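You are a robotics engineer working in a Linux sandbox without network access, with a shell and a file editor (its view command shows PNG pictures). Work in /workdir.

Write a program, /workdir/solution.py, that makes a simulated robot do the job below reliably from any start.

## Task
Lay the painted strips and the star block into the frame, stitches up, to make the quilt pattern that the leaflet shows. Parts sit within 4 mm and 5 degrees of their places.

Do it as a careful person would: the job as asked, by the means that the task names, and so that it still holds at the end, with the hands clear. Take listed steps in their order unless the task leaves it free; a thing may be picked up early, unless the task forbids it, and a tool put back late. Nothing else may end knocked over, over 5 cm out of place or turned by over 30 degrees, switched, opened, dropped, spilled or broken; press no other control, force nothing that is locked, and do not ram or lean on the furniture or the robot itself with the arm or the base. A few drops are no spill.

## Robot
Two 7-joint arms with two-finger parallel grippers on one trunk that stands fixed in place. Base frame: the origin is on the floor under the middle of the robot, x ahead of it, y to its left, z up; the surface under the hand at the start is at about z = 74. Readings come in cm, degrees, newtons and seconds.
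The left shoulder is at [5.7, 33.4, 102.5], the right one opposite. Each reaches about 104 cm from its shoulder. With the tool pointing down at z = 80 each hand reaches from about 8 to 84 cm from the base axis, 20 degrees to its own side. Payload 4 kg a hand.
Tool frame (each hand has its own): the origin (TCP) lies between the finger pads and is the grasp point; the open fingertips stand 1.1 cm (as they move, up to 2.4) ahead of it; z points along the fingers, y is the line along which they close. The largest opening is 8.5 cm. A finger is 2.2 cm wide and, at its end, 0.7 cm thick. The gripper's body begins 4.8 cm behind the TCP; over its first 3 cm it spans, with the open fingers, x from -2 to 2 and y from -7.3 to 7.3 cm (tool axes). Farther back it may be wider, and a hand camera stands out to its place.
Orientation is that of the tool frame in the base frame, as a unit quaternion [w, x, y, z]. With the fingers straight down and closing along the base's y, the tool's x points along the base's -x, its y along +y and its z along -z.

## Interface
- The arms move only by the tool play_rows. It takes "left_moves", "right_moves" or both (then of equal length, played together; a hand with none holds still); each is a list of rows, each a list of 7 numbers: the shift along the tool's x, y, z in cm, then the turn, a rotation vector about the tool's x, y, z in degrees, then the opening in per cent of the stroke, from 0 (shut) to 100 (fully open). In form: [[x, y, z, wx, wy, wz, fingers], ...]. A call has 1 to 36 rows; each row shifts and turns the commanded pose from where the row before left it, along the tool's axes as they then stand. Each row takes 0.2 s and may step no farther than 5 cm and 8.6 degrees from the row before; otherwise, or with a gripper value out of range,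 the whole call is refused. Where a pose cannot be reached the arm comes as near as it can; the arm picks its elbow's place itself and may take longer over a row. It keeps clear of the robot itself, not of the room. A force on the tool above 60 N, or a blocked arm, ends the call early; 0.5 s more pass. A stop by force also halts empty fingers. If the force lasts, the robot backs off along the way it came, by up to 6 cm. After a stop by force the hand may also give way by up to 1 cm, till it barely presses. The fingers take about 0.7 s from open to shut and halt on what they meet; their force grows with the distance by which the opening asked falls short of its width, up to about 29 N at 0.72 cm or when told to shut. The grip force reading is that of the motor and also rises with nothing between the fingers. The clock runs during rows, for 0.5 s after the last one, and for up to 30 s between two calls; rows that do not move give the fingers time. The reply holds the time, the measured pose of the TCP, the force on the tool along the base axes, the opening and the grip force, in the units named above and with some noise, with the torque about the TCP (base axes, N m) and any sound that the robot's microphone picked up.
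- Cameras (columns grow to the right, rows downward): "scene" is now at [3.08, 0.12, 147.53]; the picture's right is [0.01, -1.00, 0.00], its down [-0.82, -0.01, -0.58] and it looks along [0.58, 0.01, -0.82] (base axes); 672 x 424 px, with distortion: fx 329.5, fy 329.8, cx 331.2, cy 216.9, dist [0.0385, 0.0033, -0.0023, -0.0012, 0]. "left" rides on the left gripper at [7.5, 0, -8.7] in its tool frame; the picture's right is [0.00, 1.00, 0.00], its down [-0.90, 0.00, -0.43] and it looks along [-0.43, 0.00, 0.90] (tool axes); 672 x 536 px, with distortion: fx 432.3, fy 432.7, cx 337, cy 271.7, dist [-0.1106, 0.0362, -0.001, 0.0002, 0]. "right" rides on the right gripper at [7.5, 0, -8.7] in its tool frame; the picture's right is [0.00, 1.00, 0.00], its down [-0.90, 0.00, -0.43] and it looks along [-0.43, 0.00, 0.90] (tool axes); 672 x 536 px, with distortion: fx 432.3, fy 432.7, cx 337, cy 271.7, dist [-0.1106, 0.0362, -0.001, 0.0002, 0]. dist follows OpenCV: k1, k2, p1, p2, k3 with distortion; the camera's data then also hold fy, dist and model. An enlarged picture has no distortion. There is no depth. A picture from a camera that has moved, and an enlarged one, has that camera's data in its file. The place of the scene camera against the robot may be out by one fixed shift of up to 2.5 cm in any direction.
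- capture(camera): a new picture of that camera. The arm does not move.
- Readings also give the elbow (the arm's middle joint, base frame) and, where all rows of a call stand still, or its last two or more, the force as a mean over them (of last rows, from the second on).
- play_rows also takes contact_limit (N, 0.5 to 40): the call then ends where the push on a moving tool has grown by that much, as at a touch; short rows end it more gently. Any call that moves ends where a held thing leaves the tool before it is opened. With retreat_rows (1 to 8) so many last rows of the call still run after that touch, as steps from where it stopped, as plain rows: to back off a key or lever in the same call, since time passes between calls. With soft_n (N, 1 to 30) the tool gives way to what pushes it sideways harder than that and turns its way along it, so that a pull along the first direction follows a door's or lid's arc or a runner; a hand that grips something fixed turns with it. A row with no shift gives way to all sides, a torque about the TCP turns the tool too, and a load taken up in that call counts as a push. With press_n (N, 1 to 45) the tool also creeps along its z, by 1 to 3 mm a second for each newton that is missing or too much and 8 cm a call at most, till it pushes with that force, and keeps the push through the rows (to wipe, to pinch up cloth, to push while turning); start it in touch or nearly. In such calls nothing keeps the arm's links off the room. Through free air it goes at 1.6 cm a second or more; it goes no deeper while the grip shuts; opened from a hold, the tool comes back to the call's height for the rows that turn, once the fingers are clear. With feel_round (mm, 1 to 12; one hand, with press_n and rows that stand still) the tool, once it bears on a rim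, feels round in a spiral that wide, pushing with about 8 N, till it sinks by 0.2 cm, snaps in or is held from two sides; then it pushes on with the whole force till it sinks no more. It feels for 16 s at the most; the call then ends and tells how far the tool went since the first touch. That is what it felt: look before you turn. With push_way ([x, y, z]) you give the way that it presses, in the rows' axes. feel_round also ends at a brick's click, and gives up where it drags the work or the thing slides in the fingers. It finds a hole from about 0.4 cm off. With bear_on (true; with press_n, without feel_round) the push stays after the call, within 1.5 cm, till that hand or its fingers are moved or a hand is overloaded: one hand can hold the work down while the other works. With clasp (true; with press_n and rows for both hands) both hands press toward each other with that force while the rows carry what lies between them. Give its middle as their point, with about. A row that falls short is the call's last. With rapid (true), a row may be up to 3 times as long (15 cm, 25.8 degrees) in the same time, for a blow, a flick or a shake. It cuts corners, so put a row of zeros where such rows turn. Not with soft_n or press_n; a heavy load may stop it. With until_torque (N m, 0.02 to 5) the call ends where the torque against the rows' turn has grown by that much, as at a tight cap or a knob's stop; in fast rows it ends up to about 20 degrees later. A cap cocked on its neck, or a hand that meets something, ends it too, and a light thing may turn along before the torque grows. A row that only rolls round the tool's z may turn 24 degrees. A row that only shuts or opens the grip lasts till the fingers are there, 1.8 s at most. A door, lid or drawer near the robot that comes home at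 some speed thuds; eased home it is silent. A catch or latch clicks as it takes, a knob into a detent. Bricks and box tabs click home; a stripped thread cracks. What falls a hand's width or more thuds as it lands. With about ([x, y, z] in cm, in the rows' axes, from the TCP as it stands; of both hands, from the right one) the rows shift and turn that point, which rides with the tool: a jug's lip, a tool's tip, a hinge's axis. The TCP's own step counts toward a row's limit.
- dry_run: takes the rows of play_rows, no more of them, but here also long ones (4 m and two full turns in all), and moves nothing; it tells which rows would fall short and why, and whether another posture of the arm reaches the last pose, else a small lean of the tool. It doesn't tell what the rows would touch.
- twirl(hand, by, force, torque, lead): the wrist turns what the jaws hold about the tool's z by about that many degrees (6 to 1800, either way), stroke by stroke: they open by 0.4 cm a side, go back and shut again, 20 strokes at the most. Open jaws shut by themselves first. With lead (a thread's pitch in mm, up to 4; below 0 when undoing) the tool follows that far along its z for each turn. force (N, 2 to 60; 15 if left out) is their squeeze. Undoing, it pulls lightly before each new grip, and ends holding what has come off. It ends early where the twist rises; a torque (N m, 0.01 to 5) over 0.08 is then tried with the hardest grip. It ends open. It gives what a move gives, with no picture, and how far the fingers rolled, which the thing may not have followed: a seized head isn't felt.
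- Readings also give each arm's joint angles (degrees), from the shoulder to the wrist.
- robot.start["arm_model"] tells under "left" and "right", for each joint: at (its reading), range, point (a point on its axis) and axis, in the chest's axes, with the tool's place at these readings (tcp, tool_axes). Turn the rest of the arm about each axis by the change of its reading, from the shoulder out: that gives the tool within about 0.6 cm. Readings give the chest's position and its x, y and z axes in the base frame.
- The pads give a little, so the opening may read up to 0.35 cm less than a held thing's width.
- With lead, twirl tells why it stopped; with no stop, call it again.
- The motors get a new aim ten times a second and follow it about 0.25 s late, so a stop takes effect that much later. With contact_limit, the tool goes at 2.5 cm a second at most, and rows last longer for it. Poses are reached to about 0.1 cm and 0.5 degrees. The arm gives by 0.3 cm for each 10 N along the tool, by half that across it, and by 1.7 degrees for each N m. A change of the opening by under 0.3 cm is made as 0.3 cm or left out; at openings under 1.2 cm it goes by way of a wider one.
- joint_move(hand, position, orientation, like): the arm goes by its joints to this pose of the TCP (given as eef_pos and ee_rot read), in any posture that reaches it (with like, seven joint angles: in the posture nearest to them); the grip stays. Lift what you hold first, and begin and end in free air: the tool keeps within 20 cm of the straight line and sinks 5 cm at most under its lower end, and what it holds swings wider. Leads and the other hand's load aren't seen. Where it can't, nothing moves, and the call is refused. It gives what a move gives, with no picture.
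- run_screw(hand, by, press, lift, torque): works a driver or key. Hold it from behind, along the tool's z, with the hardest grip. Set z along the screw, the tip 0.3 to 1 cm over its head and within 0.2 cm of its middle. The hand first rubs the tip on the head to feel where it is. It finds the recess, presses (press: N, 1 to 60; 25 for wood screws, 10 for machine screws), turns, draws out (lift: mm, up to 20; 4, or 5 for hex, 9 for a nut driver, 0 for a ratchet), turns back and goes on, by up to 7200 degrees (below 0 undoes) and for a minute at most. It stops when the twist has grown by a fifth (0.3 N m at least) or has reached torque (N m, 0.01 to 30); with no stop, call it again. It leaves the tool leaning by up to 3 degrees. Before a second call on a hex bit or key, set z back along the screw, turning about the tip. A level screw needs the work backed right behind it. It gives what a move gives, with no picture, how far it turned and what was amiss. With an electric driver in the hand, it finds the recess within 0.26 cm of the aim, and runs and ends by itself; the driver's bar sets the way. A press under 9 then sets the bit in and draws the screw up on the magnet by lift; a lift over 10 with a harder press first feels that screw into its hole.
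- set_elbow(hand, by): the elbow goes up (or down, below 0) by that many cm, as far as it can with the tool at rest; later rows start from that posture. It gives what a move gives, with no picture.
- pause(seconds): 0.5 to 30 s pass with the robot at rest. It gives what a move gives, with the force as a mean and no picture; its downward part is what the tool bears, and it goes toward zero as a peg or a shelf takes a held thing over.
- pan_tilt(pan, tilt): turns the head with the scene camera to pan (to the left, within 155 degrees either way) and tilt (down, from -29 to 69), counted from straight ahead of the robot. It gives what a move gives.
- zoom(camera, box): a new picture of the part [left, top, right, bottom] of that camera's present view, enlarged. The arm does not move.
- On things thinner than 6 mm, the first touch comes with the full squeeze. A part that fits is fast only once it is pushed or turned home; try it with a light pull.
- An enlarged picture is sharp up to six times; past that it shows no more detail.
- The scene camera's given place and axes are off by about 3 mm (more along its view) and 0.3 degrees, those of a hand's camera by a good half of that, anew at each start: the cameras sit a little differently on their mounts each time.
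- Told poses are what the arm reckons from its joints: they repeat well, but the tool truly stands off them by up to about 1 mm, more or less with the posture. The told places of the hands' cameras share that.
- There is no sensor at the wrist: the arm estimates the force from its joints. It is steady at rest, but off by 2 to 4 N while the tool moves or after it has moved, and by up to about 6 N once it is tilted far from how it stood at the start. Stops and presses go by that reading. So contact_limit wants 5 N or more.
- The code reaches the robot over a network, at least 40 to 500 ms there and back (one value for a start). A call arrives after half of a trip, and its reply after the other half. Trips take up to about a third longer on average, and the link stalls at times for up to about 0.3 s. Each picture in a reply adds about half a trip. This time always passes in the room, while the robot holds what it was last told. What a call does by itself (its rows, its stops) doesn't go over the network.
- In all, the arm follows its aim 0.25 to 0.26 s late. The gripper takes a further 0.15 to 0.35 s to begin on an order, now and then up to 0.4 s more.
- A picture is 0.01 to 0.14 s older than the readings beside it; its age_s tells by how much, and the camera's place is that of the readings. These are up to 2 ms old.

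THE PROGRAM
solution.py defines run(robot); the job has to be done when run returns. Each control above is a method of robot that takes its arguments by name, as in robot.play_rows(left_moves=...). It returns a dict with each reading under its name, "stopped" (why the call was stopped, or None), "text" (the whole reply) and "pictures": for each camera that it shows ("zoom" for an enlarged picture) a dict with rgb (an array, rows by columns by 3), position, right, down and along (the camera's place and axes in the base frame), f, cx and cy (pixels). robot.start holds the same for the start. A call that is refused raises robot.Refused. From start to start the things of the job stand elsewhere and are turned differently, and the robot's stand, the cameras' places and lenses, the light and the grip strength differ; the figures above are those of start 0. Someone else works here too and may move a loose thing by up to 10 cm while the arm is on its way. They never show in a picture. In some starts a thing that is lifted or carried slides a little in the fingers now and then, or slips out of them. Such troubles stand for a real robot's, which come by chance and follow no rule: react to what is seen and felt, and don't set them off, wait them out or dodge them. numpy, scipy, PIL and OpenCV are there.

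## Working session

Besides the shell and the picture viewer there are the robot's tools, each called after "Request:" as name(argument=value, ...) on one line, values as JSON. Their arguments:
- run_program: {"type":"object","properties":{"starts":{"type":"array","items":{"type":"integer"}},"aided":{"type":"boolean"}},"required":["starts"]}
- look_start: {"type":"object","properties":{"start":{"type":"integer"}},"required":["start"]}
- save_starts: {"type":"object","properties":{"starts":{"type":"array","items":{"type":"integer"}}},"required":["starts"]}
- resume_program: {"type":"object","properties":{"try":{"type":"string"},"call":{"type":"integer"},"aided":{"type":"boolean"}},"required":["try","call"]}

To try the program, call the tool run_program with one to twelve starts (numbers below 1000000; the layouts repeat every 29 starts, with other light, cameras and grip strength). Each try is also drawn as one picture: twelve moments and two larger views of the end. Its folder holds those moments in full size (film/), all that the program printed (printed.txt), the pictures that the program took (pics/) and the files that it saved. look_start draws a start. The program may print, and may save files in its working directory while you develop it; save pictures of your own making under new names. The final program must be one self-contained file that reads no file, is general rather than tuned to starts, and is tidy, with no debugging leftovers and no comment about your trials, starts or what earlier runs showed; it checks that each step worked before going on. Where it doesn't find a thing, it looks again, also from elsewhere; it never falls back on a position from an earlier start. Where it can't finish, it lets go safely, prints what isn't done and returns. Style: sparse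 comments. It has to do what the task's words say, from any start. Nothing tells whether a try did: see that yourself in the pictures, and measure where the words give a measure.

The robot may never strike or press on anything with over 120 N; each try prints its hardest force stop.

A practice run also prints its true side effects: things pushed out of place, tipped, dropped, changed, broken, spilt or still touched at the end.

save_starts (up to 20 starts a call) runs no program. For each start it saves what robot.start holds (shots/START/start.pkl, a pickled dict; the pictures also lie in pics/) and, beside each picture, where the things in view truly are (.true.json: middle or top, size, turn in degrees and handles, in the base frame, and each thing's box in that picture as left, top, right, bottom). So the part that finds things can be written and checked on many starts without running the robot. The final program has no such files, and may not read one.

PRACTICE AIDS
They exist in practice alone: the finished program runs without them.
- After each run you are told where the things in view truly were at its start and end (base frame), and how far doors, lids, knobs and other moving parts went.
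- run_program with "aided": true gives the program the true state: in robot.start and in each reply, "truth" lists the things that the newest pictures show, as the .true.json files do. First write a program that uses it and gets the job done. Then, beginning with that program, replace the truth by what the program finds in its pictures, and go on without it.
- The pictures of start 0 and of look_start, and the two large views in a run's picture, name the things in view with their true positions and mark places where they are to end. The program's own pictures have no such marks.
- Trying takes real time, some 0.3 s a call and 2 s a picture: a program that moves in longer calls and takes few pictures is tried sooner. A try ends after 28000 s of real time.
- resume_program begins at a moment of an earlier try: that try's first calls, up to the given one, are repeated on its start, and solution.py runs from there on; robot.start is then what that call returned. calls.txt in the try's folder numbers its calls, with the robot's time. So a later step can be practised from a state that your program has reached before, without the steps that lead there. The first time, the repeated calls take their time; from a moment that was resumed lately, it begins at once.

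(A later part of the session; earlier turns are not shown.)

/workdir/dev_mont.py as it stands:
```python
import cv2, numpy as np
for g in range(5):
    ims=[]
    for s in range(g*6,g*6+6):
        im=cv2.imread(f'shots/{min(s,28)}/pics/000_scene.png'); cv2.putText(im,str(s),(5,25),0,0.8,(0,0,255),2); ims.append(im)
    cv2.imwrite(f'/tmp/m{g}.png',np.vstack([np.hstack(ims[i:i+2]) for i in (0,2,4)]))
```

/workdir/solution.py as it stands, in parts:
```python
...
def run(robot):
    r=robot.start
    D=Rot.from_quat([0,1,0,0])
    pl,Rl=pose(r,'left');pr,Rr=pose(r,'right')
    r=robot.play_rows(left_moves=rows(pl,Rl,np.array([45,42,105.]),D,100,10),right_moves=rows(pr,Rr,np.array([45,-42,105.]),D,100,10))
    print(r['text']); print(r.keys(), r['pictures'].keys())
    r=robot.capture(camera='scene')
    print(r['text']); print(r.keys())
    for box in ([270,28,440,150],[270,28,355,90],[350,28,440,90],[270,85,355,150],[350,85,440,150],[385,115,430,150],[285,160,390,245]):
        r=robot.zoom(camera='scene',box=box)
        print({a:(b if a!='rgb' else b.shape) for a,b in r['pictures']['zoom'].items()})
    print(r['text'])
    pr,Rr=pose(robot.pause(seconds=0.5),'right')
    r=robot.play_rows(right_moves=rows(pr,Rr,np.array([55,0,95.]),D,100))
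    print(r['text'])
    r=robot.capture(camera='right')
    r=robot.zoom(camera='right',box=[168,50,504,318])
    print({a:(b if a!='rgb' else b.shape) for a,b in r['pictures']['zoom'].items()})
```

View /tmp/a.png

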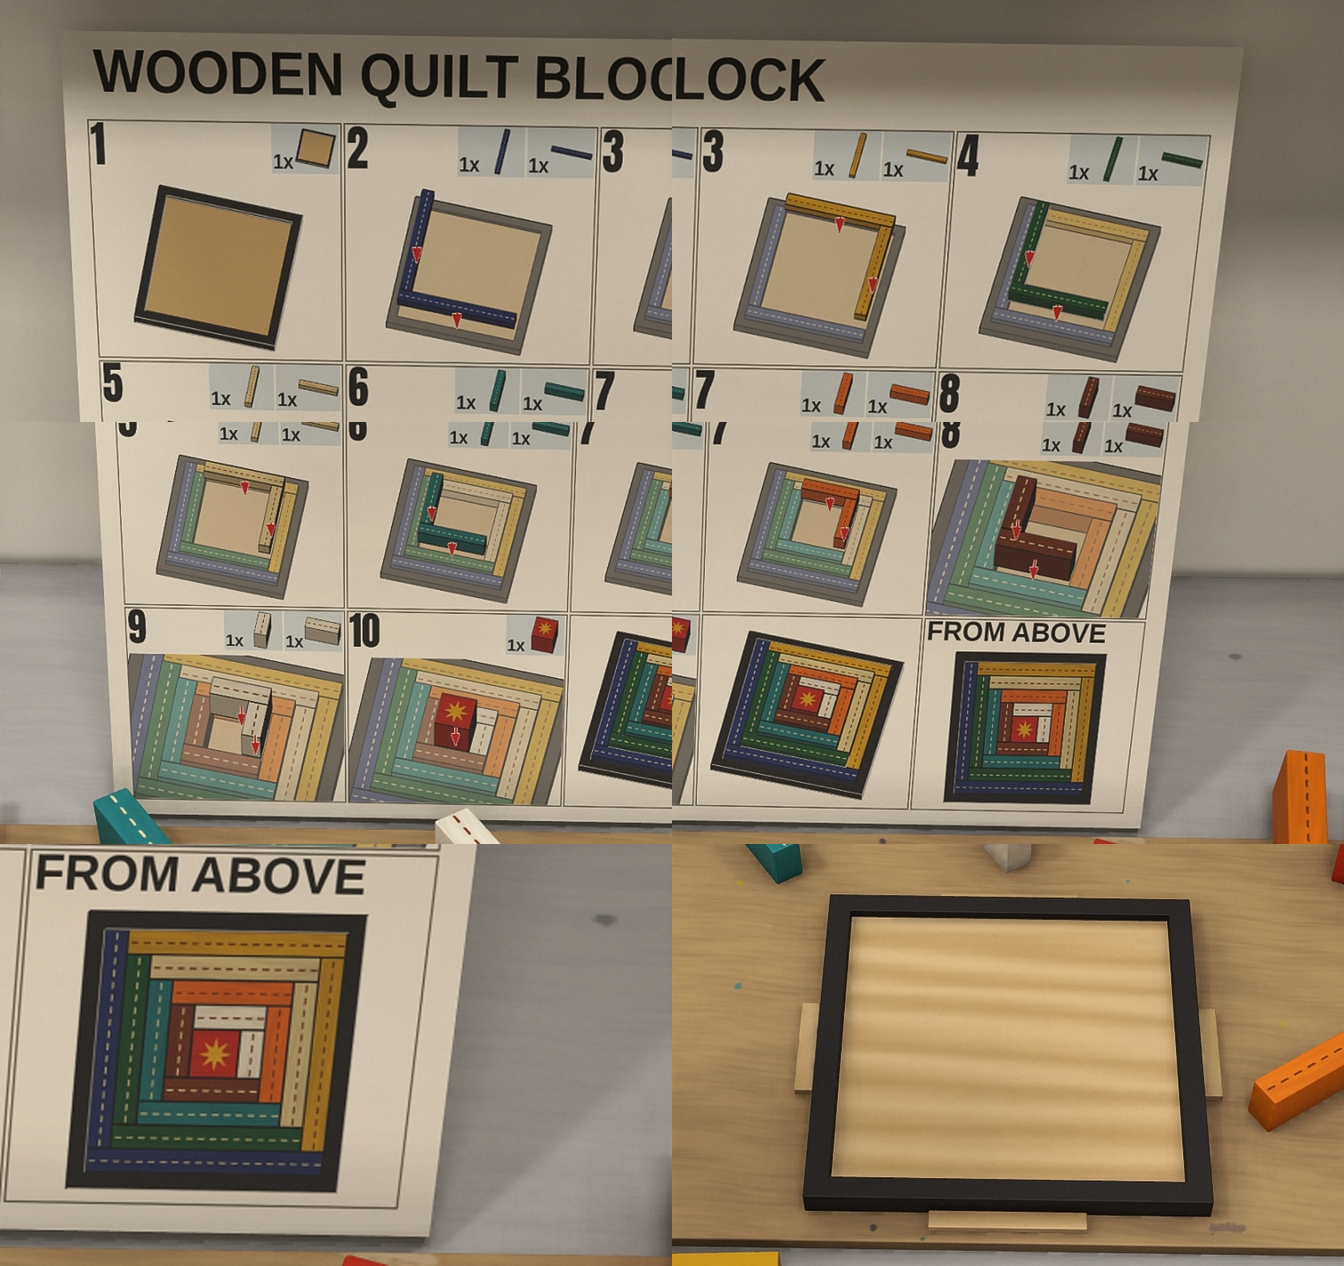

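View /workdir/runs/003_start0/pics/013_right.png

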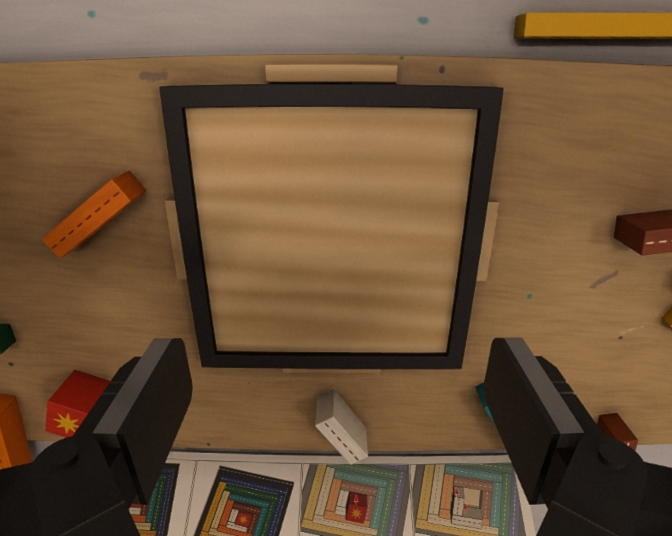

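```bash
cd /workdir; python3 - <<'E'
import cv2,numpy as np,json,pickle
# rectify the scene picture on the table plane + the leaflet
def proj(p,P):
    d=P-p['position']; x=d@p['right']/(d@p['along']); y=d@p['down']/(d@p['along'])
    k1,k2,p1,p2,k3=p['dist']; r2=x*x+y*y; s=1+k1*r2+k2*r2*r2
    return p['f']*(x*s+2*p1*x*y+p2*(r2+2*x*x))+p['cx'], p['fy']*(y*s+p1*(r2+2*y*y)+2*p2*x*y)+p['cy']
ims=[]
for s in range(30):
    d=pickle.load(open(f'shots/{min(s,28)}/start.pkl','rb')); p=d['pictures']['scene']
    Y,X=np.meshgrid(np.arange(55,-55,-1/3),np.arange(105,22,-1/3))
    u,v=proj(p,np.dstack([X,Y,X*0+75.5]))
    im=cv2.remap(p['rgb'][...,::-1].copy(),u.astype('f4'),v.astype('f4'),cv2.INTER_LINEAR); cv2.putText(im,str(s),(5,25),0,0.8,(0,0,255),2); ims.append(im)
    if s<29: print(s,d['left_eef_pos'],d['right_eef_pos'],d['head pan, tilt'],p['position'],p['f'],d['pictures']['left']['f'],d['pictures']['right']['f'],p['rgb'].shape,d['pictures']['left']['rgb'].shape,d['chest position'])
cv2.imwrite('/tmp/a.png',np.vstack([np.hstack(ims[i:i+5]) for i in range(0,30,5)]))
E
```

```text
0 [50.2, 33.13, 100.04] [43.7, -14.48, 109.12] [0.8, 54.7] [3.0800e+00 1.2000e-01 1.4753e+02] 329.5 432.3 432.3 (424, 672, 3) (536, 672, 3) [-0.01, -0.0, 102.49]
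1 [46.23, 28.49, 108.67] [45.34, -7.67, 107.72] [10.7, 57.7] [  2.51   1.54 147.09] 254.3 432.3 432.3 (424, 672, 3) (536, 672, 3) [0.0, 0.01, 102.47]
2 [47.0, 27.34, 101.18] [45.27, -8.16, 108.01] [2.7, 52.7] [  3.35   0.42 147.84] 271.3 432.3 432.3 (424, 672, 3) (536, 672, 3) [-0.01, -0.0, 102.49]
3 [44.22, 44.63, 106.44] [45.52, -6.52, 108.5] [0.5, 58.2] [2.5900e+00 7.0000e-02 1.4703e+02] 326.3 432.3 432.3 (424, 672, 3) (536, 672, 3) [-0.0, 0.01, 102.47]
4 [52.25, 43.39, 101.87] [45.04, -8.91, 107.21] [5.4, 56.2] [  2.83   0.8  147.31] 336.1 432.3 432.3 (424, 672, 3) (536, 672, 3) [-0.0, -0.01, 102.49]
5 [46.28, 28.48, 107.06] [43.64, -14.51, 108.67] [-3.4, 51.5] [  3.5   -0.54 148.03] 279.2 432.3 432.3 (424, 672, 3) (536, 672, 3) [-0.0, 0.02, 102.48]
6 [51.48, 17.61, 98.79] [44.44, -31.34, 106.68] [-20.4, 56.9] [  2.25  -2.92 147.21] 287.2 432.3 432.3 (424, 672, 3) (536, 672, 3) [0.01, -0.01, 102.48]
7 [48.59, 24.36, 106.01] [44.92, -9.8, 104.17] [-7.2, 53.9] [  3.12  -1.1  147.66] 315.0 432.3 432.3 (424, 672, 3) (536, 672, 3) [-0.0, 0.01, 102.49]
8 [48.12, 25.21, 105.51] [44.41, -11.87, 107.96] [-4.2, 54.0] [  3.16  -0.64 147.65] 262.1 432.3 432.3 (424, 672, 3) (536, 672, 3) [0.01, -0.01, 102.47]
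9 [48.53, 41.55, 100.32] [37.39, -4.06, 107.26] [1.3, 53.4] [  3.26   0.21 147.73] 298.0 432.3 432.3 (424, 672, 3) (536, 672, 3) [0.0, 0.0, 102.49]
10 [43.83, 32.17, 106.31] [43.88, -13.71, 105.81] [-1.6, 54.4] [  3.13  -0.24 147.59] 290.0 432.3 432.3 (424, 672, 3) (536, 672, 3) [0.02, 0.03, 102.47]
11 [48.22, 40.12, 102.13] [37.62, -0.93, 104.55] [4.9, 54.7] [  3.05   0.74 147.54] 337.9 432.3 432.3 (424, 672, 3) (536, 672, 3) [-0.01, -0.01, 102.49]
12 [48.6, 24.2, 103.06] [44.6, -11.13, 103.6] [2.7, 52.9] [  3.33   0.43 147.82] 327.9 432.3 432.3 (424, 672, 3) (536, 672, 3) [-0.01, -0.02, 102.48]
13 [47.22, 26.97, 108.23] [35.76, -51.35, 107.6] [9.0, 50.4] [  3.54   1.45 148.21] 298.0 432.3 432.3 (424, 672, 3) (536, 672, 3) [0.03, 0.01, 102.48]
14 [55.81, 33.06, 98.73] [42.55, -17.45, 108.71] [-13.1, 50.3] [  3.43  -2.11 148.23] 300.5 432.3 432.3 (424, 672, 3) (536, 672, 3) [0.02, 0.02, 102.47]
15 [50.82, 19.21, 105.29] [51.76, -16.47, 98.52] [-0.6, 54.5] [ 3.1100e+00 -1.0000e-01  1.4756e+02] 350.7 432.3 432.3 (424, 672, 3) (536, 672, 3) [0.01, 0.0, 102.49]
16 [51.14, 31.41, 106.54] [50.96, -18.94, 104.09] [-7.7, 55.8] [  2.86  -1.14 147.37] 283.0 432.3 432.3 (424, 672, 3) (536, 672, 3) [-0.02, -0.0, 102.48]
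17 [46.86, 27.53, 102.16] [44.03, -13.3, 107.49] [-5.9, 55.5] [  2.92  -0.89 147.42] 282.8 432.3 432.3 (424, 672, 3) (536, 672, 3) [-0.01, 0.0, 102.49]
18 [47.69, 26.02, 103.37] [50.9, -19.09, 104.52] [-3.8, 49.7] [  3.73  -0.63 148.33] 295.7 432.3 432.3 (424, 672, 3) (536, 672, 3) [0.0, 0.01, 102.48]
19 [47.27, 41.3, 104.34] [53.5, -9.9, 99.81] [0.8, 56.0] [2.9100e+00 1.2000e-01 1.4734e+02] 337.5 432.3 432.3 (424, 672, 3) (536, 672, 3) [-0.01, -0.0, 102.48]
20 [54.37, 31.25, 99.53] [51.38, -17.71, 104.23] [1.0, 54.4] [  3.12   0.15 147.58] 293.5 432.3 432.3 (424, 672, 3) (536, 672, 3) [0.0, 0.01, 102.5]
21 [49.32, 22.91, 103.83] [44.48, -11.67, 104.39] [-5.8, 56.5] [  2.79  -0.85 147.27] 349.0 432.3 432.3 (424, 672, 3) (536, 672, 3) [0.02, 0.02, 102.49]
22 [44.61, 31.04, 106.39] [51.32, -17.94, 98.54] [-1.6, 55.8] [  2.93  -0.24 147.38] 251.7 432.3 432.3 (424, 672, 3) (536, 672, 3) [-0.0, -0.01, 102.47]
23 [49.45, 22.49, 102.73] [50.71, -19.61, 98.94] [-1.2, 55.3] [  2.99  -0.17 147.44] 296.5 432.3 432.3 (424, 672, 3) (536, 672, 3) [0.0, -0.02, 102.49]
24 [47.69, 26.06, 106.9] [51.61, -16.94, 99.37] [-16.8, 50.8] [  3.21  -2.67 148.15] 260.8 432.3 432.3 (424, 672, 3) (536, 672, 3) [0.01, 0.0, 102.48]
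25 [54.71, 40.77, 98.81] [45.41, -7.24, 105.19] [2.8, 55.2] [  3.     0.42 147.46] 326.6 432.3 432.3 (424, 672, 3) (536, 672, 3) [-0.01, -0.01, 102.49]
26 [43.22, 32.89, 105.7] [37.38, -4.11, 101.7] [3.4, 57.5] [  2.67   0.5  147.12] 251.5 432.3 432.3 (424, 672, 3) (536, 672, 3) [0.02, 0.01, 102.5]
27 [46.81, 27.68, 106.75] [42.51, -17.51, 108.61] [6.3, 62.9] [  1.83   0.82 146.38] 274.8 432.3 432.3 (424, 672, 3) (536, 672, 3) [-0.0, 0.01, 102.47]
28 [49.42, 22.7, 101.38] [50.7, -19.46, 99.16] [-0.3, 53.3] [ 3.2700e+00 -5.0000e-02  1.4775e+02] 255.2 432.3 432.3 (424, 672, 3) (536, 672, 3) [-0.01, 0.0, 102.46]
```

View /tmp/a.png

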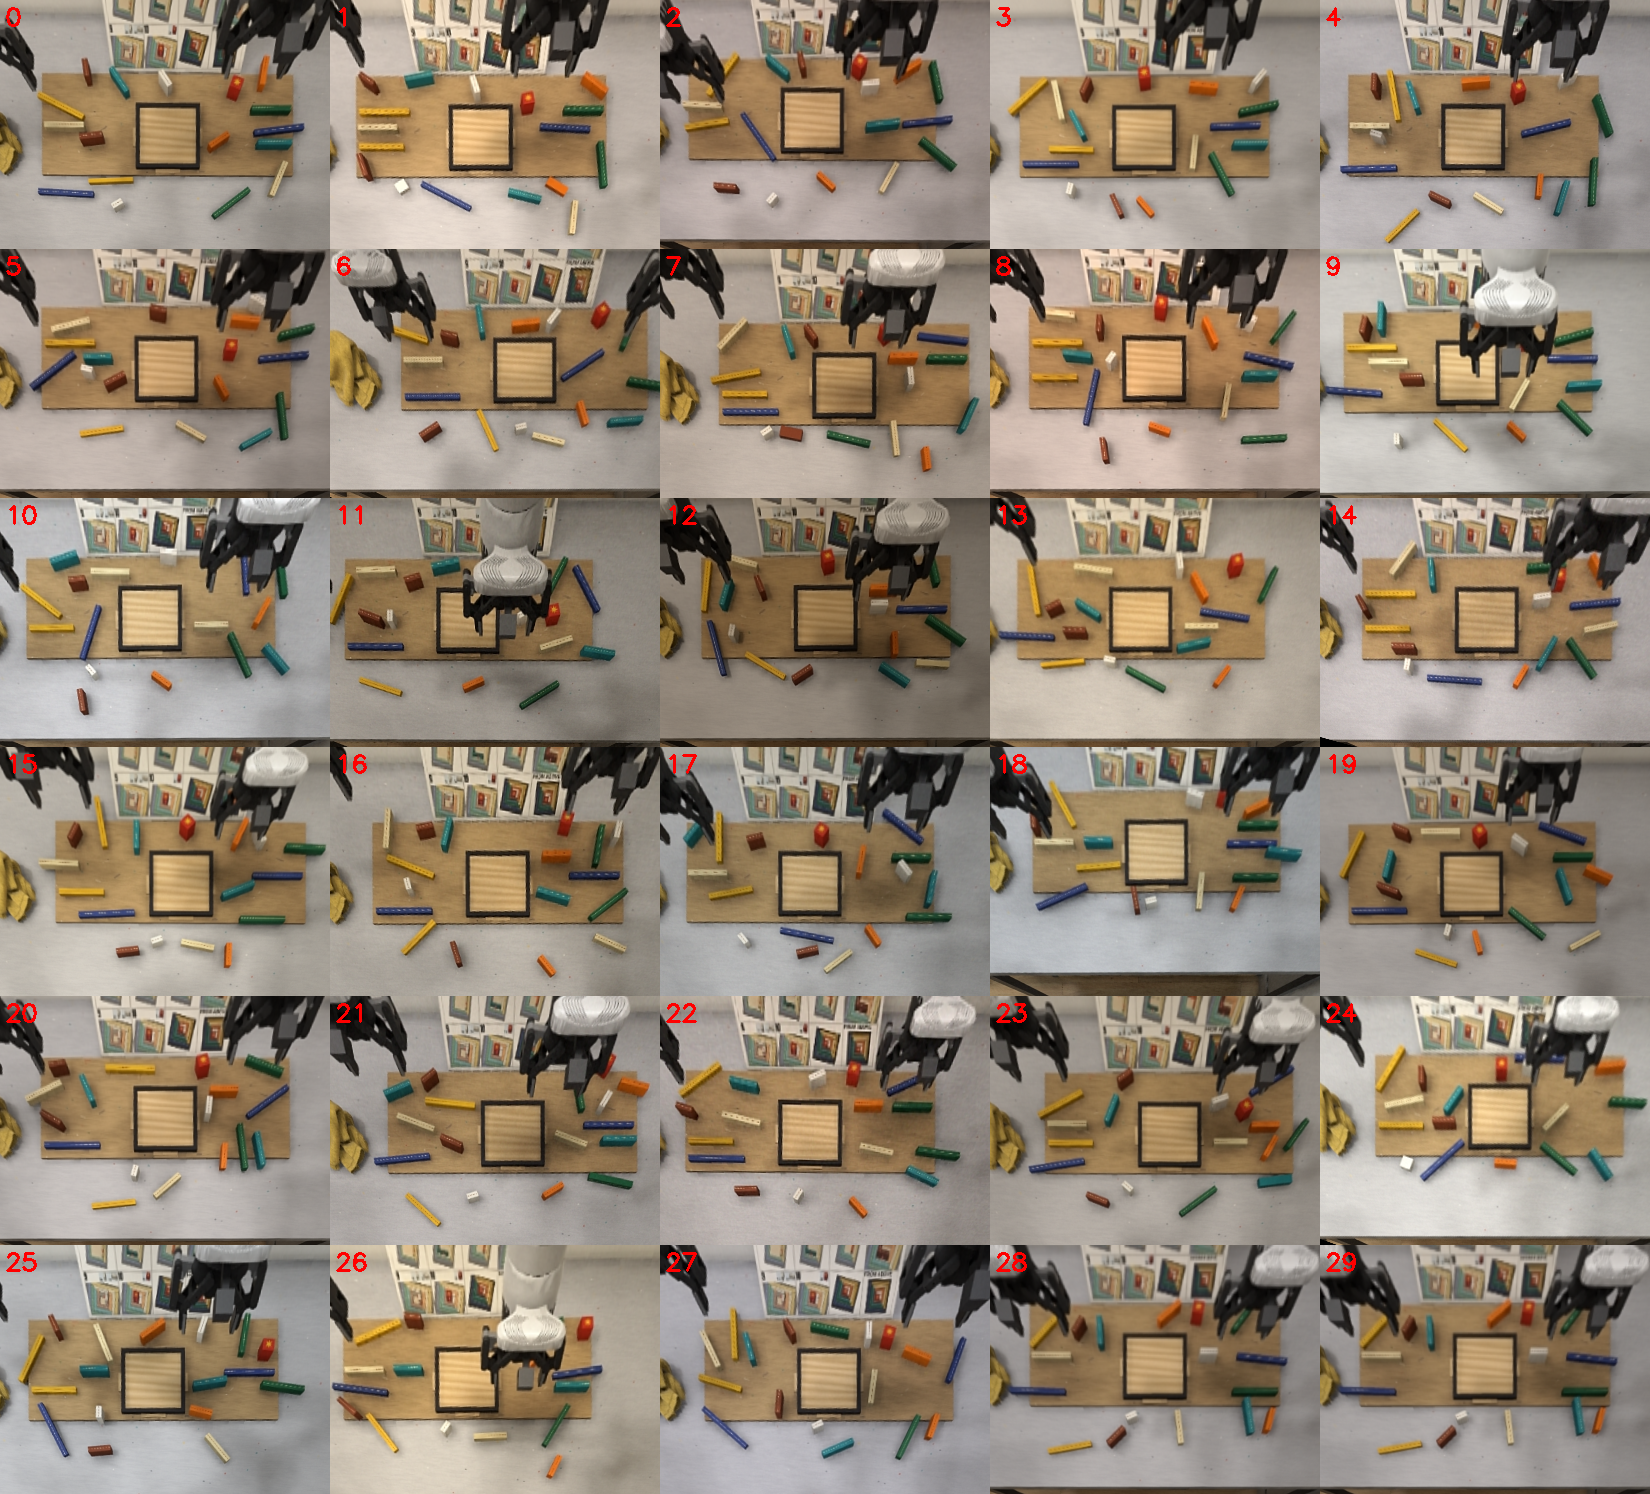

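```bash
cd /workdir; mkdir -p dev; mv dev_mont.py dev/; cat > dev/util.py <<'E'
import cv2,numpy as np,json,pickle,glob,os
def proj(p,P):
    d=np.asarray(P,float)-p['position']; z=d@p['along']; x=d@p['right']/z; y=d@p['down']/z
    k1,k2,p1,p2,k3=p.get('dist',np.zeros(5)); r2=x*x+y*y; s=1+k1*r2+k2*r2*r2
    return np.stack([p['f']*(x*s+2*p1*x*y+p2*(r2+2*x*x))+p['cx'], p.get('fy',p['f'])*(y*s+p1*(r2+2*y*y)+2*p2*x*y)+p['cy']],-1)
def load(path):
    p=json.load(open(path[:-4]+'.json'))
    p={k:(np.array(v,float) if isinstance(v,list) else v) for k,v in p.items()}
    p['rgb']=cv2.imread(path)[...,::-1].copy(); return p
def truth(s):
    T={}
    for c in ('scene','left','right'):
        for t in json.load(open(f'/workdir/shots/{s%29}/pics/000_{c}.true.json'))['things']: T[t['name']]=t
    return T
def ray(p,uv):
    K=np.array([[p['f'],0,p['cx']],[0,p.get('fy',p['f']),p['cy']],[0,0,1]])
    n=cv2.undistortPoints(np.asarray(uv,float).reshape(-1,1,2),K,np.array(p.get('dist',np.zeros(5)),float)).reshape(-1,2)
    return n[:,:1]*p['right']+n[:,1:]*p['down']+p['along']
def onz(p,uv,z):
    r=ray(p,uv); return p['position']+r*((z-p['position'][2])/r[:,2:])
E
cd dev; python3 - <<'E'
from util import *
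def poly(t):
    L,W,H=t['size']; 
    if t['tilt']>45: W=H
    a=np.radians(t['yaw']); u=np.array([np.cos(a),np.sin(a)]); v=np.array([-u[1],u[0]]); c=np.array(t['centre'][:2])
    return np.array([c+u*L/2*i+v*W/2*j for i,j in((1,1),(1,-1),(-1,-1),(-1,1))],'f4')
def dist(a,b):
    return min(min(-cv2.pointPolygonTest(a,tuple(map(float,p)),True) for p in b),min(-cv2.pointPolygonTest(b,tuple(map(float,p)),True) for p in a))
allp={}
for s in range(29):
    T=truth(s); N=list(T)
    D=sorted((round(dist(poly(T[a]),poly(T[b])),1),a[:-6],b[:-6]) for i,a in enumerate(N) for b in N[:i])
    print(s,D[:3], 'maxx',round(max(poly(t)[:,0].max() for t in T.values()),1))
    for n in T: allp.setdefault(n,[]).append(T[n]['centre'])
for n in allp: print(n,np.min(allp[n],0),np.max(allp[n],0))
p=load('../runs/003_start0/pics/013_right.png')
for z in (75.2,75.5,76,76.3):
    print(z,onz(p,[[160,86],[503,87],[463,368],[201,367]],z).round(2)[:,:2].tolist(),onz(p,[[181,107],[481,108],[450,353],[213,352]],z).round(2)[:,:2].tolist())
E
```

```text
0 [(1.3, 'long yellow', 'long cream'), (2.2, 'short blue', 'long teal'), (2.4, 'long blue', 'short yellow')] maxx 82.2
1 [(2.6, 'short yellow', 'long brown'), (3.1, 'short cream', 'short orange'), (3.2, 'short green', 'long orange')] maxx 78.0
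2 [(1.5, 'short blue', 'long teal'), (2.4, 'short yellow', 'long cream'), (2.7, 'long yellow', 'long cream')] maxx 85.0
3 [(1.6, 'long cream', 'short teal'), (1.7, 'long yellow', 'long cream'), (1.9, 'short yellow', 'short teal')] maxx 77.9
4 [(1.3, 'long cream', 'short white'), (2.0, 'long yellow', 'long cream'), (2.5, 'long yellow', 'short brown')] maxx 79.3
5 [(1.6, 'long blue', 'long yellow'), (1.6, 'long yellow', 'long cream'), (2.2, 'short teal', 'short white')] maxx 85.1
6 [(1.9, 'long orange', 'long white'), (2.2, 'short cream', 'short white'), (4.4, 'long yellow', 'short brown')] maxx 82.8
7 [(1.8, 'long brown', 'short white'), (3.2, 'long yellow', 'short yellow'), (3.3, 'long orange', 'long white')] maxx 79.1
8 [(2.3, 'long blue', 'short teal'), (2.5, 'long blue', 'short white'), (2.7, 'long yellow', 'short teal')] maxx 82.0
9 [(1.5, 'long yellow', 'short brown'), (2.6, 'short teal', 'short brown'), (2.9, 'long orange', 'long white')] maxx 84.6
10 [(2.1, 'long green', 'short cream'), (2.2, 'long cream', 'short brown'), (2.2, 'long yellow', 'short yellow')] maxx 87.0
11 [(1.6, 'long yellow', 'long cream'), (1.9, 'long brown', 'short white'), (2.4, 'short blue', 'short green')] maxx 83.0
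12 [(1.3, 'short blue', 'long green'), (2.4, 'short yellow', 'long brown'), (2.8, 'long yellow', 'long cream')] maxx 85.8
13 [(1.7, 'short blue', 'long orange'), (2.3, 'long yellow', 'short brown'), (2.5, 'long orange', 'long white')] maxx 82.6
14 [(1.4, 'long yellow', 'short brown'), (2.0, 'long teal', 'short orange'), (2.5, 'long brown', 'short white')] maxx 87.8
15 [(1.7, 'short blue', 'long teal'), (2.4, 'long orange', 'long white'), (3.6, 'short cream', 'short orange')] maxx 85.7
16 [(1.3, 'long yellow', 'long cream'), (1.8, 'long blue', 'short yellow'), (1.8, 'short blue', 'short green')] maxx 81.5
17 [(1.4, 'short green', 'long white'), (2.4, 'long green', 'long teal'), (2.6, 'long blue', 'long brown')] maxx 82.7
18 [(1.4, 'short blue', 'long teal'), (1.4, 'short green', 'long orange'), (2.2, 'long brown', 'short white')] maxx 91.4
19 [(2.2, 'short teal', 'long brown'), (2.6, 'short green', 'long orange'), (2.7, 'long blue', 'long brown')] maxx 78.2
20 [(2.3, 'long orange', 'long white'), (2.6, 'long cream', 'short brown'), (2.9, 'long green', 'long teal')] maxx 83.0
21 [(2.4, 'long yellow', 'short brown'), (2.5, 'short blue', 'long white'), (3.4, 'short teal', 'short brown')] maxx 77.8
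22 [(3.3, 'short blue', 'short green'), (3.4, 'short green', 'long orange'), (3.6, 'long yellow', 'short brown')] maxx 80.8
23 [(2.6, 'long orange', 'short orange'), (2.7, 'long yellow', 'long cream'), (2.9, 'short green', 'short orange')] maxx 80.7
24 [(2.2, 'short teal', 'long brown'), (2.3, 'short blue', 'long white'), (2.5, 'long cream', 'short brown')] maxx 86.0
25 [(1.5, 'short blue', 'long teal'), (1.8, 'long cream', 'short teal'), (3.0, 'short blue', 'long green')] maxx 78.9
26 [(1.4, 'short yellow', 'long brown'), (1.7, 'long yellow', 'short brown'), (2.2, 'short blue', 'long teal')] maxx 77.9
27 [(2.3, 'long yellow', 'short teal'), (2.8, 'short yellow', 'long cream'), (3.6, 'long green', 'short orange')] maxx 81.5
28 [(1.5, 'long green', 'long teal'), (2.2, 'long brown', 'short white'), (2.3, 'long yellow', 'long cream')] maxx 84.7
short white strip [35.7 -9.  74.9] [64.6 34.8 76.6]
long white strip [ 59.4 -37.9  76.6] [84.6  6.3 76.6]
short brown strip [64.1  2.2 76.6] [80.2 43.9 76.6]
short orange strip [ 29.8 -37.6  74.9] [56.4  7.8 76.2]
long brown strip [35.5  5.3 74.9] [62.8 47.2 76.6]
long orange strip [ 60.2 -44.1  76.2] [81.4  4.7 76.2]
short teal strip [60.8  4.  76.2] [81.4 41.7 76.2]
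short cream strip [ 32.4 -36.8  74.9] [62.2  2.1 75.9]
long teal strip [ 36.6 -44.9  74.9] [66.9 -3.3 76.2]
long cream strip [60.8 14.5 75.9] [82.1 42.5 75.9]
short green strip [ 58.  -47.   74.9] [79.9 -0.7 75.9]
short yellow strip [29.7  1.9 74.6] [63.6 39.  75.5]
long green strip [ 36.6 -51.2  74.9] [59.6  3.  75.9]
long yellow strip [61.1 11.  75.4] [83.8 51.5 75.5]
short blue strip [ 60.3 -41.7  75.5] [ 82.2 -18.4  75.5]
long blue strip [39.7  5.6 74.6] [62.6 44.4 75.5]
75.2 [[47.89, -10.98], [47.89, 10.28], [69.27, 10.45], [69.3, -11.12]] [[49.17, -9.8], [49.17, 9.05], [67.75, 9.17], [67.77, -9.91]]
75.5 [[47.88, -10.86], [47.88, 10.17], [69.03, 10.34], [69.07, -11.0]] [[49.15, -9.7], [49.15, 8.95], [67.53, 9.07], [67.55, -9.8]]
76 [[47.87, -10.67], [47.87, 9.99], [68.64, 10.15], [68.67, -10.8]] [[49.11, -9.52], [49.12, 8.79], [67.16, 8.91], [67.18, -9.62]]
76.3 [[47.86, -10.55], [47.86, 9.88], [68.41, 10.04], [68.44, -10.68]] [[49.09, -9.42], [49.1, 8.7], [66.95, 8.82], [66.97, -9.52]]
```

```bash
cd /workdir; cat > dev/plib.py <<'E'
import numpy as np, cv2, pickle
from scipy.spatial.transform import Rotation as Rot
def pose(r,h):
    q=r[h+'_ee_rot']; return np.array(r[h+'_eef_pos'],float), Rot.from_quat([q[1],q[2],q[3],q[0]])
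def down(psi,pitch=0):
    return Rot.from_euler('z',psi-180,degrees=True)*Rot.from_quat([0,1,0,0])*Rot.from_euler('y',pitch,degrees=True)
def rows(p0,R0,p1,R1,g,n=None,v=4):
    d=np.linalg.norm(p1-p0); rv=(R0.inv()*R1).as_rotvec(degrees=True)
    if n is None: n=int(max(1,np.ceil(d/v),np.ceil(np.linalg.norm(rv)/8)))
    out=[];R=R0
    for i in range(n):
        out.append([*R.inv().apply((p1-p0)/n),*(rv/n),g]); R=R*Rot.from_rotvec(rv/n,degrees=True)
    return [[float(v) for v in r] for r in out]
class P:
    def __init__(s,robot):
        s.robot=robot; s.r=robot.start; s.cmd={h:pose(s.r,h) for h in('left','right')}; s.g={'left':100,'right':100}
    def go(s,h,p,R=None,g=None,n=None,still=0,v=4,**kw):
        if R is None: R=s.cmd[h][1]
        if g is not None: s.g[h]=g
        p=np.array(p,float)
        rw=rows(*s.cmd[h],p,R,s.g[h],n,v)+[[0,0,0,0,0,0,s.g[h]]]*still
        s.r=s.robot.play_rows(**{h+'_moves':rw},**kw)
        s.cmd[h]=(p,R); s.show(h)
        if s.r['stopped']: print('STOP',s.r['stopped']); s.cmd[h]=pose(s.r,h)
        return s.r
    def show(s,h):
        p,R=s.cmd[h]; q,Q=pose(s.r,h)
        print(s.r['time_s'],h,'cmd',p.round(2),'err',(q-p).round(2),(Q*R.inv()).as_rotvec(degrees=True).round(2),'F',s.r[h+'_wrist_force'],'gap',s.r[h+'_finger_gap'],s.r[h+'_grasp_force'],'q',s.r[h+'_joint angles'],s.r.get(h+" joints allow a turn about the tool's z of"))
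    def pause(s,h,t=0.5):
        s.r=s.robot.pause(seconds=t); s.show(h)
E
cat dev/plib.py > solution.py; cat >> solution.py <<'E'
def run(robot):
    a=P(robot)
    a.go('left',[40,40,105],down(200))
    for h,sg in(('right',-1),('left',1)):
        for p,psi in(([55,0,95],180),([58,-3*-sg,92],180+sg*90),([60,0,93],180+sg*180),([58,3*-sg,90],180+sg*90),([52,0,88],180)):
            a.go(h,p,down(psi),100); a.pause(h); a.pause(h,1)
            r=robot.capture(camera=h); r=robot.zoom(camera=h,box=[112,20,560,378])
        a.go(h,[58,0,80],down(180),0,still=3); robot.capture(camera=h)
        for g in (0,21,42,60,100):
            a.go(h,[58,0,79],down(180),g,still=4)
            a.go(h,[58,0,75],n=20,contact_limit=6); print(a.r['text'].split('\n')[-3:]); a.pause(h)
            a.go(h,a.cmd[h][0]+[0,0,1.5]); a.pause(h)
            if h=='right': robot.capture(camera=h)
        a.go(h,[58,0,95]); a.go(h,[45,sg*25,105]); robot.capture(camera=h); a.go(h,[40,sg*40,105],down(180+sg*20))
    robot.capture(camera='scene')
E
```

```text
(no output)
```

Request:
run_program(starts=[0])

```text
start 0: the program ran to its end; ended at 151 s after 119 calls; force stops 0; side effects: none; picture: runs/004_start0/film.png
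truly, at the start (base frame, cm): short white strip middle [35.7, 15.6, 75.7], turned -58.0 degrees; long white strip middle [74.2, 0.5, 76.6], turned 33.0 degrees; short brown strip middle [77.4, 25.2, 76.6], turned 8.0 degrees; short orange strip middle [55.8, -16.5, 76.2], turned 124.0 degrees; long brown strip middle [56.4, 23.6, 76.6], turned -82.0 degrees; long orange strip middle [77.6, -30.8, 76.2], turned 171.0 degrees; short teal strip middle [74.5, 15.0, 76.2], turned 34.0 degrees; short cream strip middle [44.3, -35.8, 75.7], turned 160.0 degrees; long teal strip middle [55.2, -34.2, 76.2], turned -90.0 degrees; long cream strip middle [60.8, 32.5, 75.9], turned -90.0 degrees; short green strip middle [66.4, -33.3, 75.9], turned -90.0 degrees; short yellow strip middle [44.0, 18.0, 74.9], turned -88.0 degrees; long green strip middle [36.9, -21.0, 75.0], turned -52.0 degrees; long yellow strip middle [67.5, 33.9, 75.5], turned -117.0 degrees; short blue strip middle [60.3, -36.2, 75.5], turned 98.0 degrees; long blue strip middle [40.2, 32.7, 74.6], turned 87.0 degrees
truly, at the end (base frame, cm): short white strip middle [35.7, 15.6, 75.7], turned -58.0 degrees; long white strip middle [74.2, 0.5, 76.6], turned 33.0 degrees; short brown strip middle [77.4, 25.2, 76.6], turned 8.0 degrees; short orange strip middle [55.8, -16.5, 76.2], turned 124.0 degrees; long brown strip middle [56.4, 23.6, 76.6], turned -83.0 degrees; long orange strip middle [77.6, -30.8, 76.2], turned 171.0 degrees; short teal strip middle [74.5, 15.0, 76.2], turned 34.0 degrees; short cream strip middle [44.3, -35.8, 75.7], turned 160.0 degrees; long teal strip middle [55.2, -34.2, 76.2], turned -90.0 degrees; long cream strip middle [60.8, 32.5, 75.9], turned -90.0 degrees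; short green strip middle [66.4, -33.3, 75.9], turned -90.0 degrees; short yellow strip middle [44.0, 18.0, 74.9], turned -88.0 degrees; long green strip middle [36.9, -21.0, 75.0], turned -52.0 degrees; long yellow strip middle [67.5, 33.9, 75.5], turned -117.0 degrees; short blue strip middle [60.3, -36.2, 75.5], turned 97.0 degrees; long blue strip middle [40.2, 32.7, 74.6], turned 87.0 degrees
8, 54.7]', "stopped in row 9 (left hand): the force on the tool changed by as much as was asked; the commanded pose now lies on the row's line, as far along as the tool got"]
134.4 left cmd [ 5.805e+01 -2.000e-02  7.786e+01] err [0. 0. 0.] [0. 0. 0.] F [-1.4, -0.4, 1.3] gap 5.08 0.0 q [15.1, 63.4, -40.6, 64.7, 39.8, 65.1, 124.8] None
135.3 left cmd [ 5.805e+01 -2.000e-02  7.936e+01] err [-0.06  0.06 -0.07] [-0.12 -0.23 -0.11] F [-0.1, 1.1, 0.4] gap 5.08 0.1 q [14.9, 62.0, -41.0, 64.8, 39.3, 66.0, 125.0] [60.0, -350.0]
136.4 left cmd [ 5.805e+01 -2.000e-02  7.936e+01] err [-0.03  0.08 -0.05] [-0.12 -0.34 -0.11] F [0.5, 0.5, 0.4] gap 5.08 0.0 q [14.8, 62.0, -41.0, 64.8, 39.3, 66.0, 125.0] None
138.0 left cmd [58.  0. 79.] err [ 0.01  0.06 -0.01] [-0.11 -0.23 -0.34] F [0.3, 0.4, 0.9] gap 8.47 0.0 q [14.9, 62.2, -40.9, 65.0, 39.5, 65.6, 124.9] [60.0, -350.0]
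141.3 left cmd [58.  0. 75.] err [0.03 0.05 1.84] [ 0.   -0.11 -0.34] F [-0.3, 2.0, 2.2] gap 8.53 0.4 q [15.2, 63.9, -40.0, 65.4, 40.2, 63.7, 124.4] [60.0, -350.0]
STOP stopped in row 14 (left hand): the force on the tool changed by as much as was asked; the commanded pose now lies on the row's line, as far along as the tool got
['chest axes: [[1.0, 0.0, 0.0], [0.0, 1.0, 0.0], [0.0, 0.0, 1.0]]', 'head pan, tilt: [0.8, 54.7]', "stopped in row 14 (left hand): the force on the tool changed by as much as was asked; the commanded pose now lies on the row's line, as far along as the tool got"]
142.4 left cmd [5.803e+01 5.000e-02 7.684e+01] err [ 0.   -0.01  0.01] [-0.11  0.   -0.  ] F [-0.3, 2.3, 1.7] gap 8.53 0.5 q [15.1, 63.9, -40.0, 65.5, 40.2, 63.6, 124.4] None
143.2 left cmd [5.803e+01 5.000e-02 7.834e+01] err [-0.08 -0.04  0.  ] [-0.23 -0.11 -0.  ] F [0.3, 0.9, 0.4] gap 8.47 0.1 q [15.0, 62.7, -40.5, 65.3, 39.6, 64.8, 124.7] [60.0, -350.0]
144.3 left cmd [5.803e+01 5.000e-02 7.834e+01] err [-0.08 -0.03 -0.02] [-0.11 -0.11 -0.  ] F [0.4, 0.7, 0.9] gap 8.47 0.0 q [15.0, 62.7, -40.5, 65.3, 39.6, 64.9, 124.7] None
146.7 left cmd [58.  0. 95.] err [-0.05  0.08 -0.1 ] [-0.11  0.   -0.  ] F [0.7, 1.2, 0.6] gap 8.47 0.0 q [16.1, 52.7, -43.9, 52.8, 33.7, 84.6, 130.5] [50.0, -340.0]
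148.9 left cmd [ 45.  25. 105.] err [-0.19  0.11 -0.1 ] [-0.23 -0.34 -0.  ] F [0.5, 0.7, 0.0] gap 8.47 0.0 q [-30.4, 21.0, -58.3, 90.7, 18.1, 78.0, 150.6] [70.0, -340.0]
151.2 left cmd [ 40.  40. 105.] err [-0.24 -0.04 -0.15] [-0.21 -0.15  0.04] F [0.1, 1.8, 0.1] gap 8.47 0.0 q [-57.2, 10.7, -53.2, 98.9, 8.8, 74.7, 162.1] [70.0, -340.0]
```

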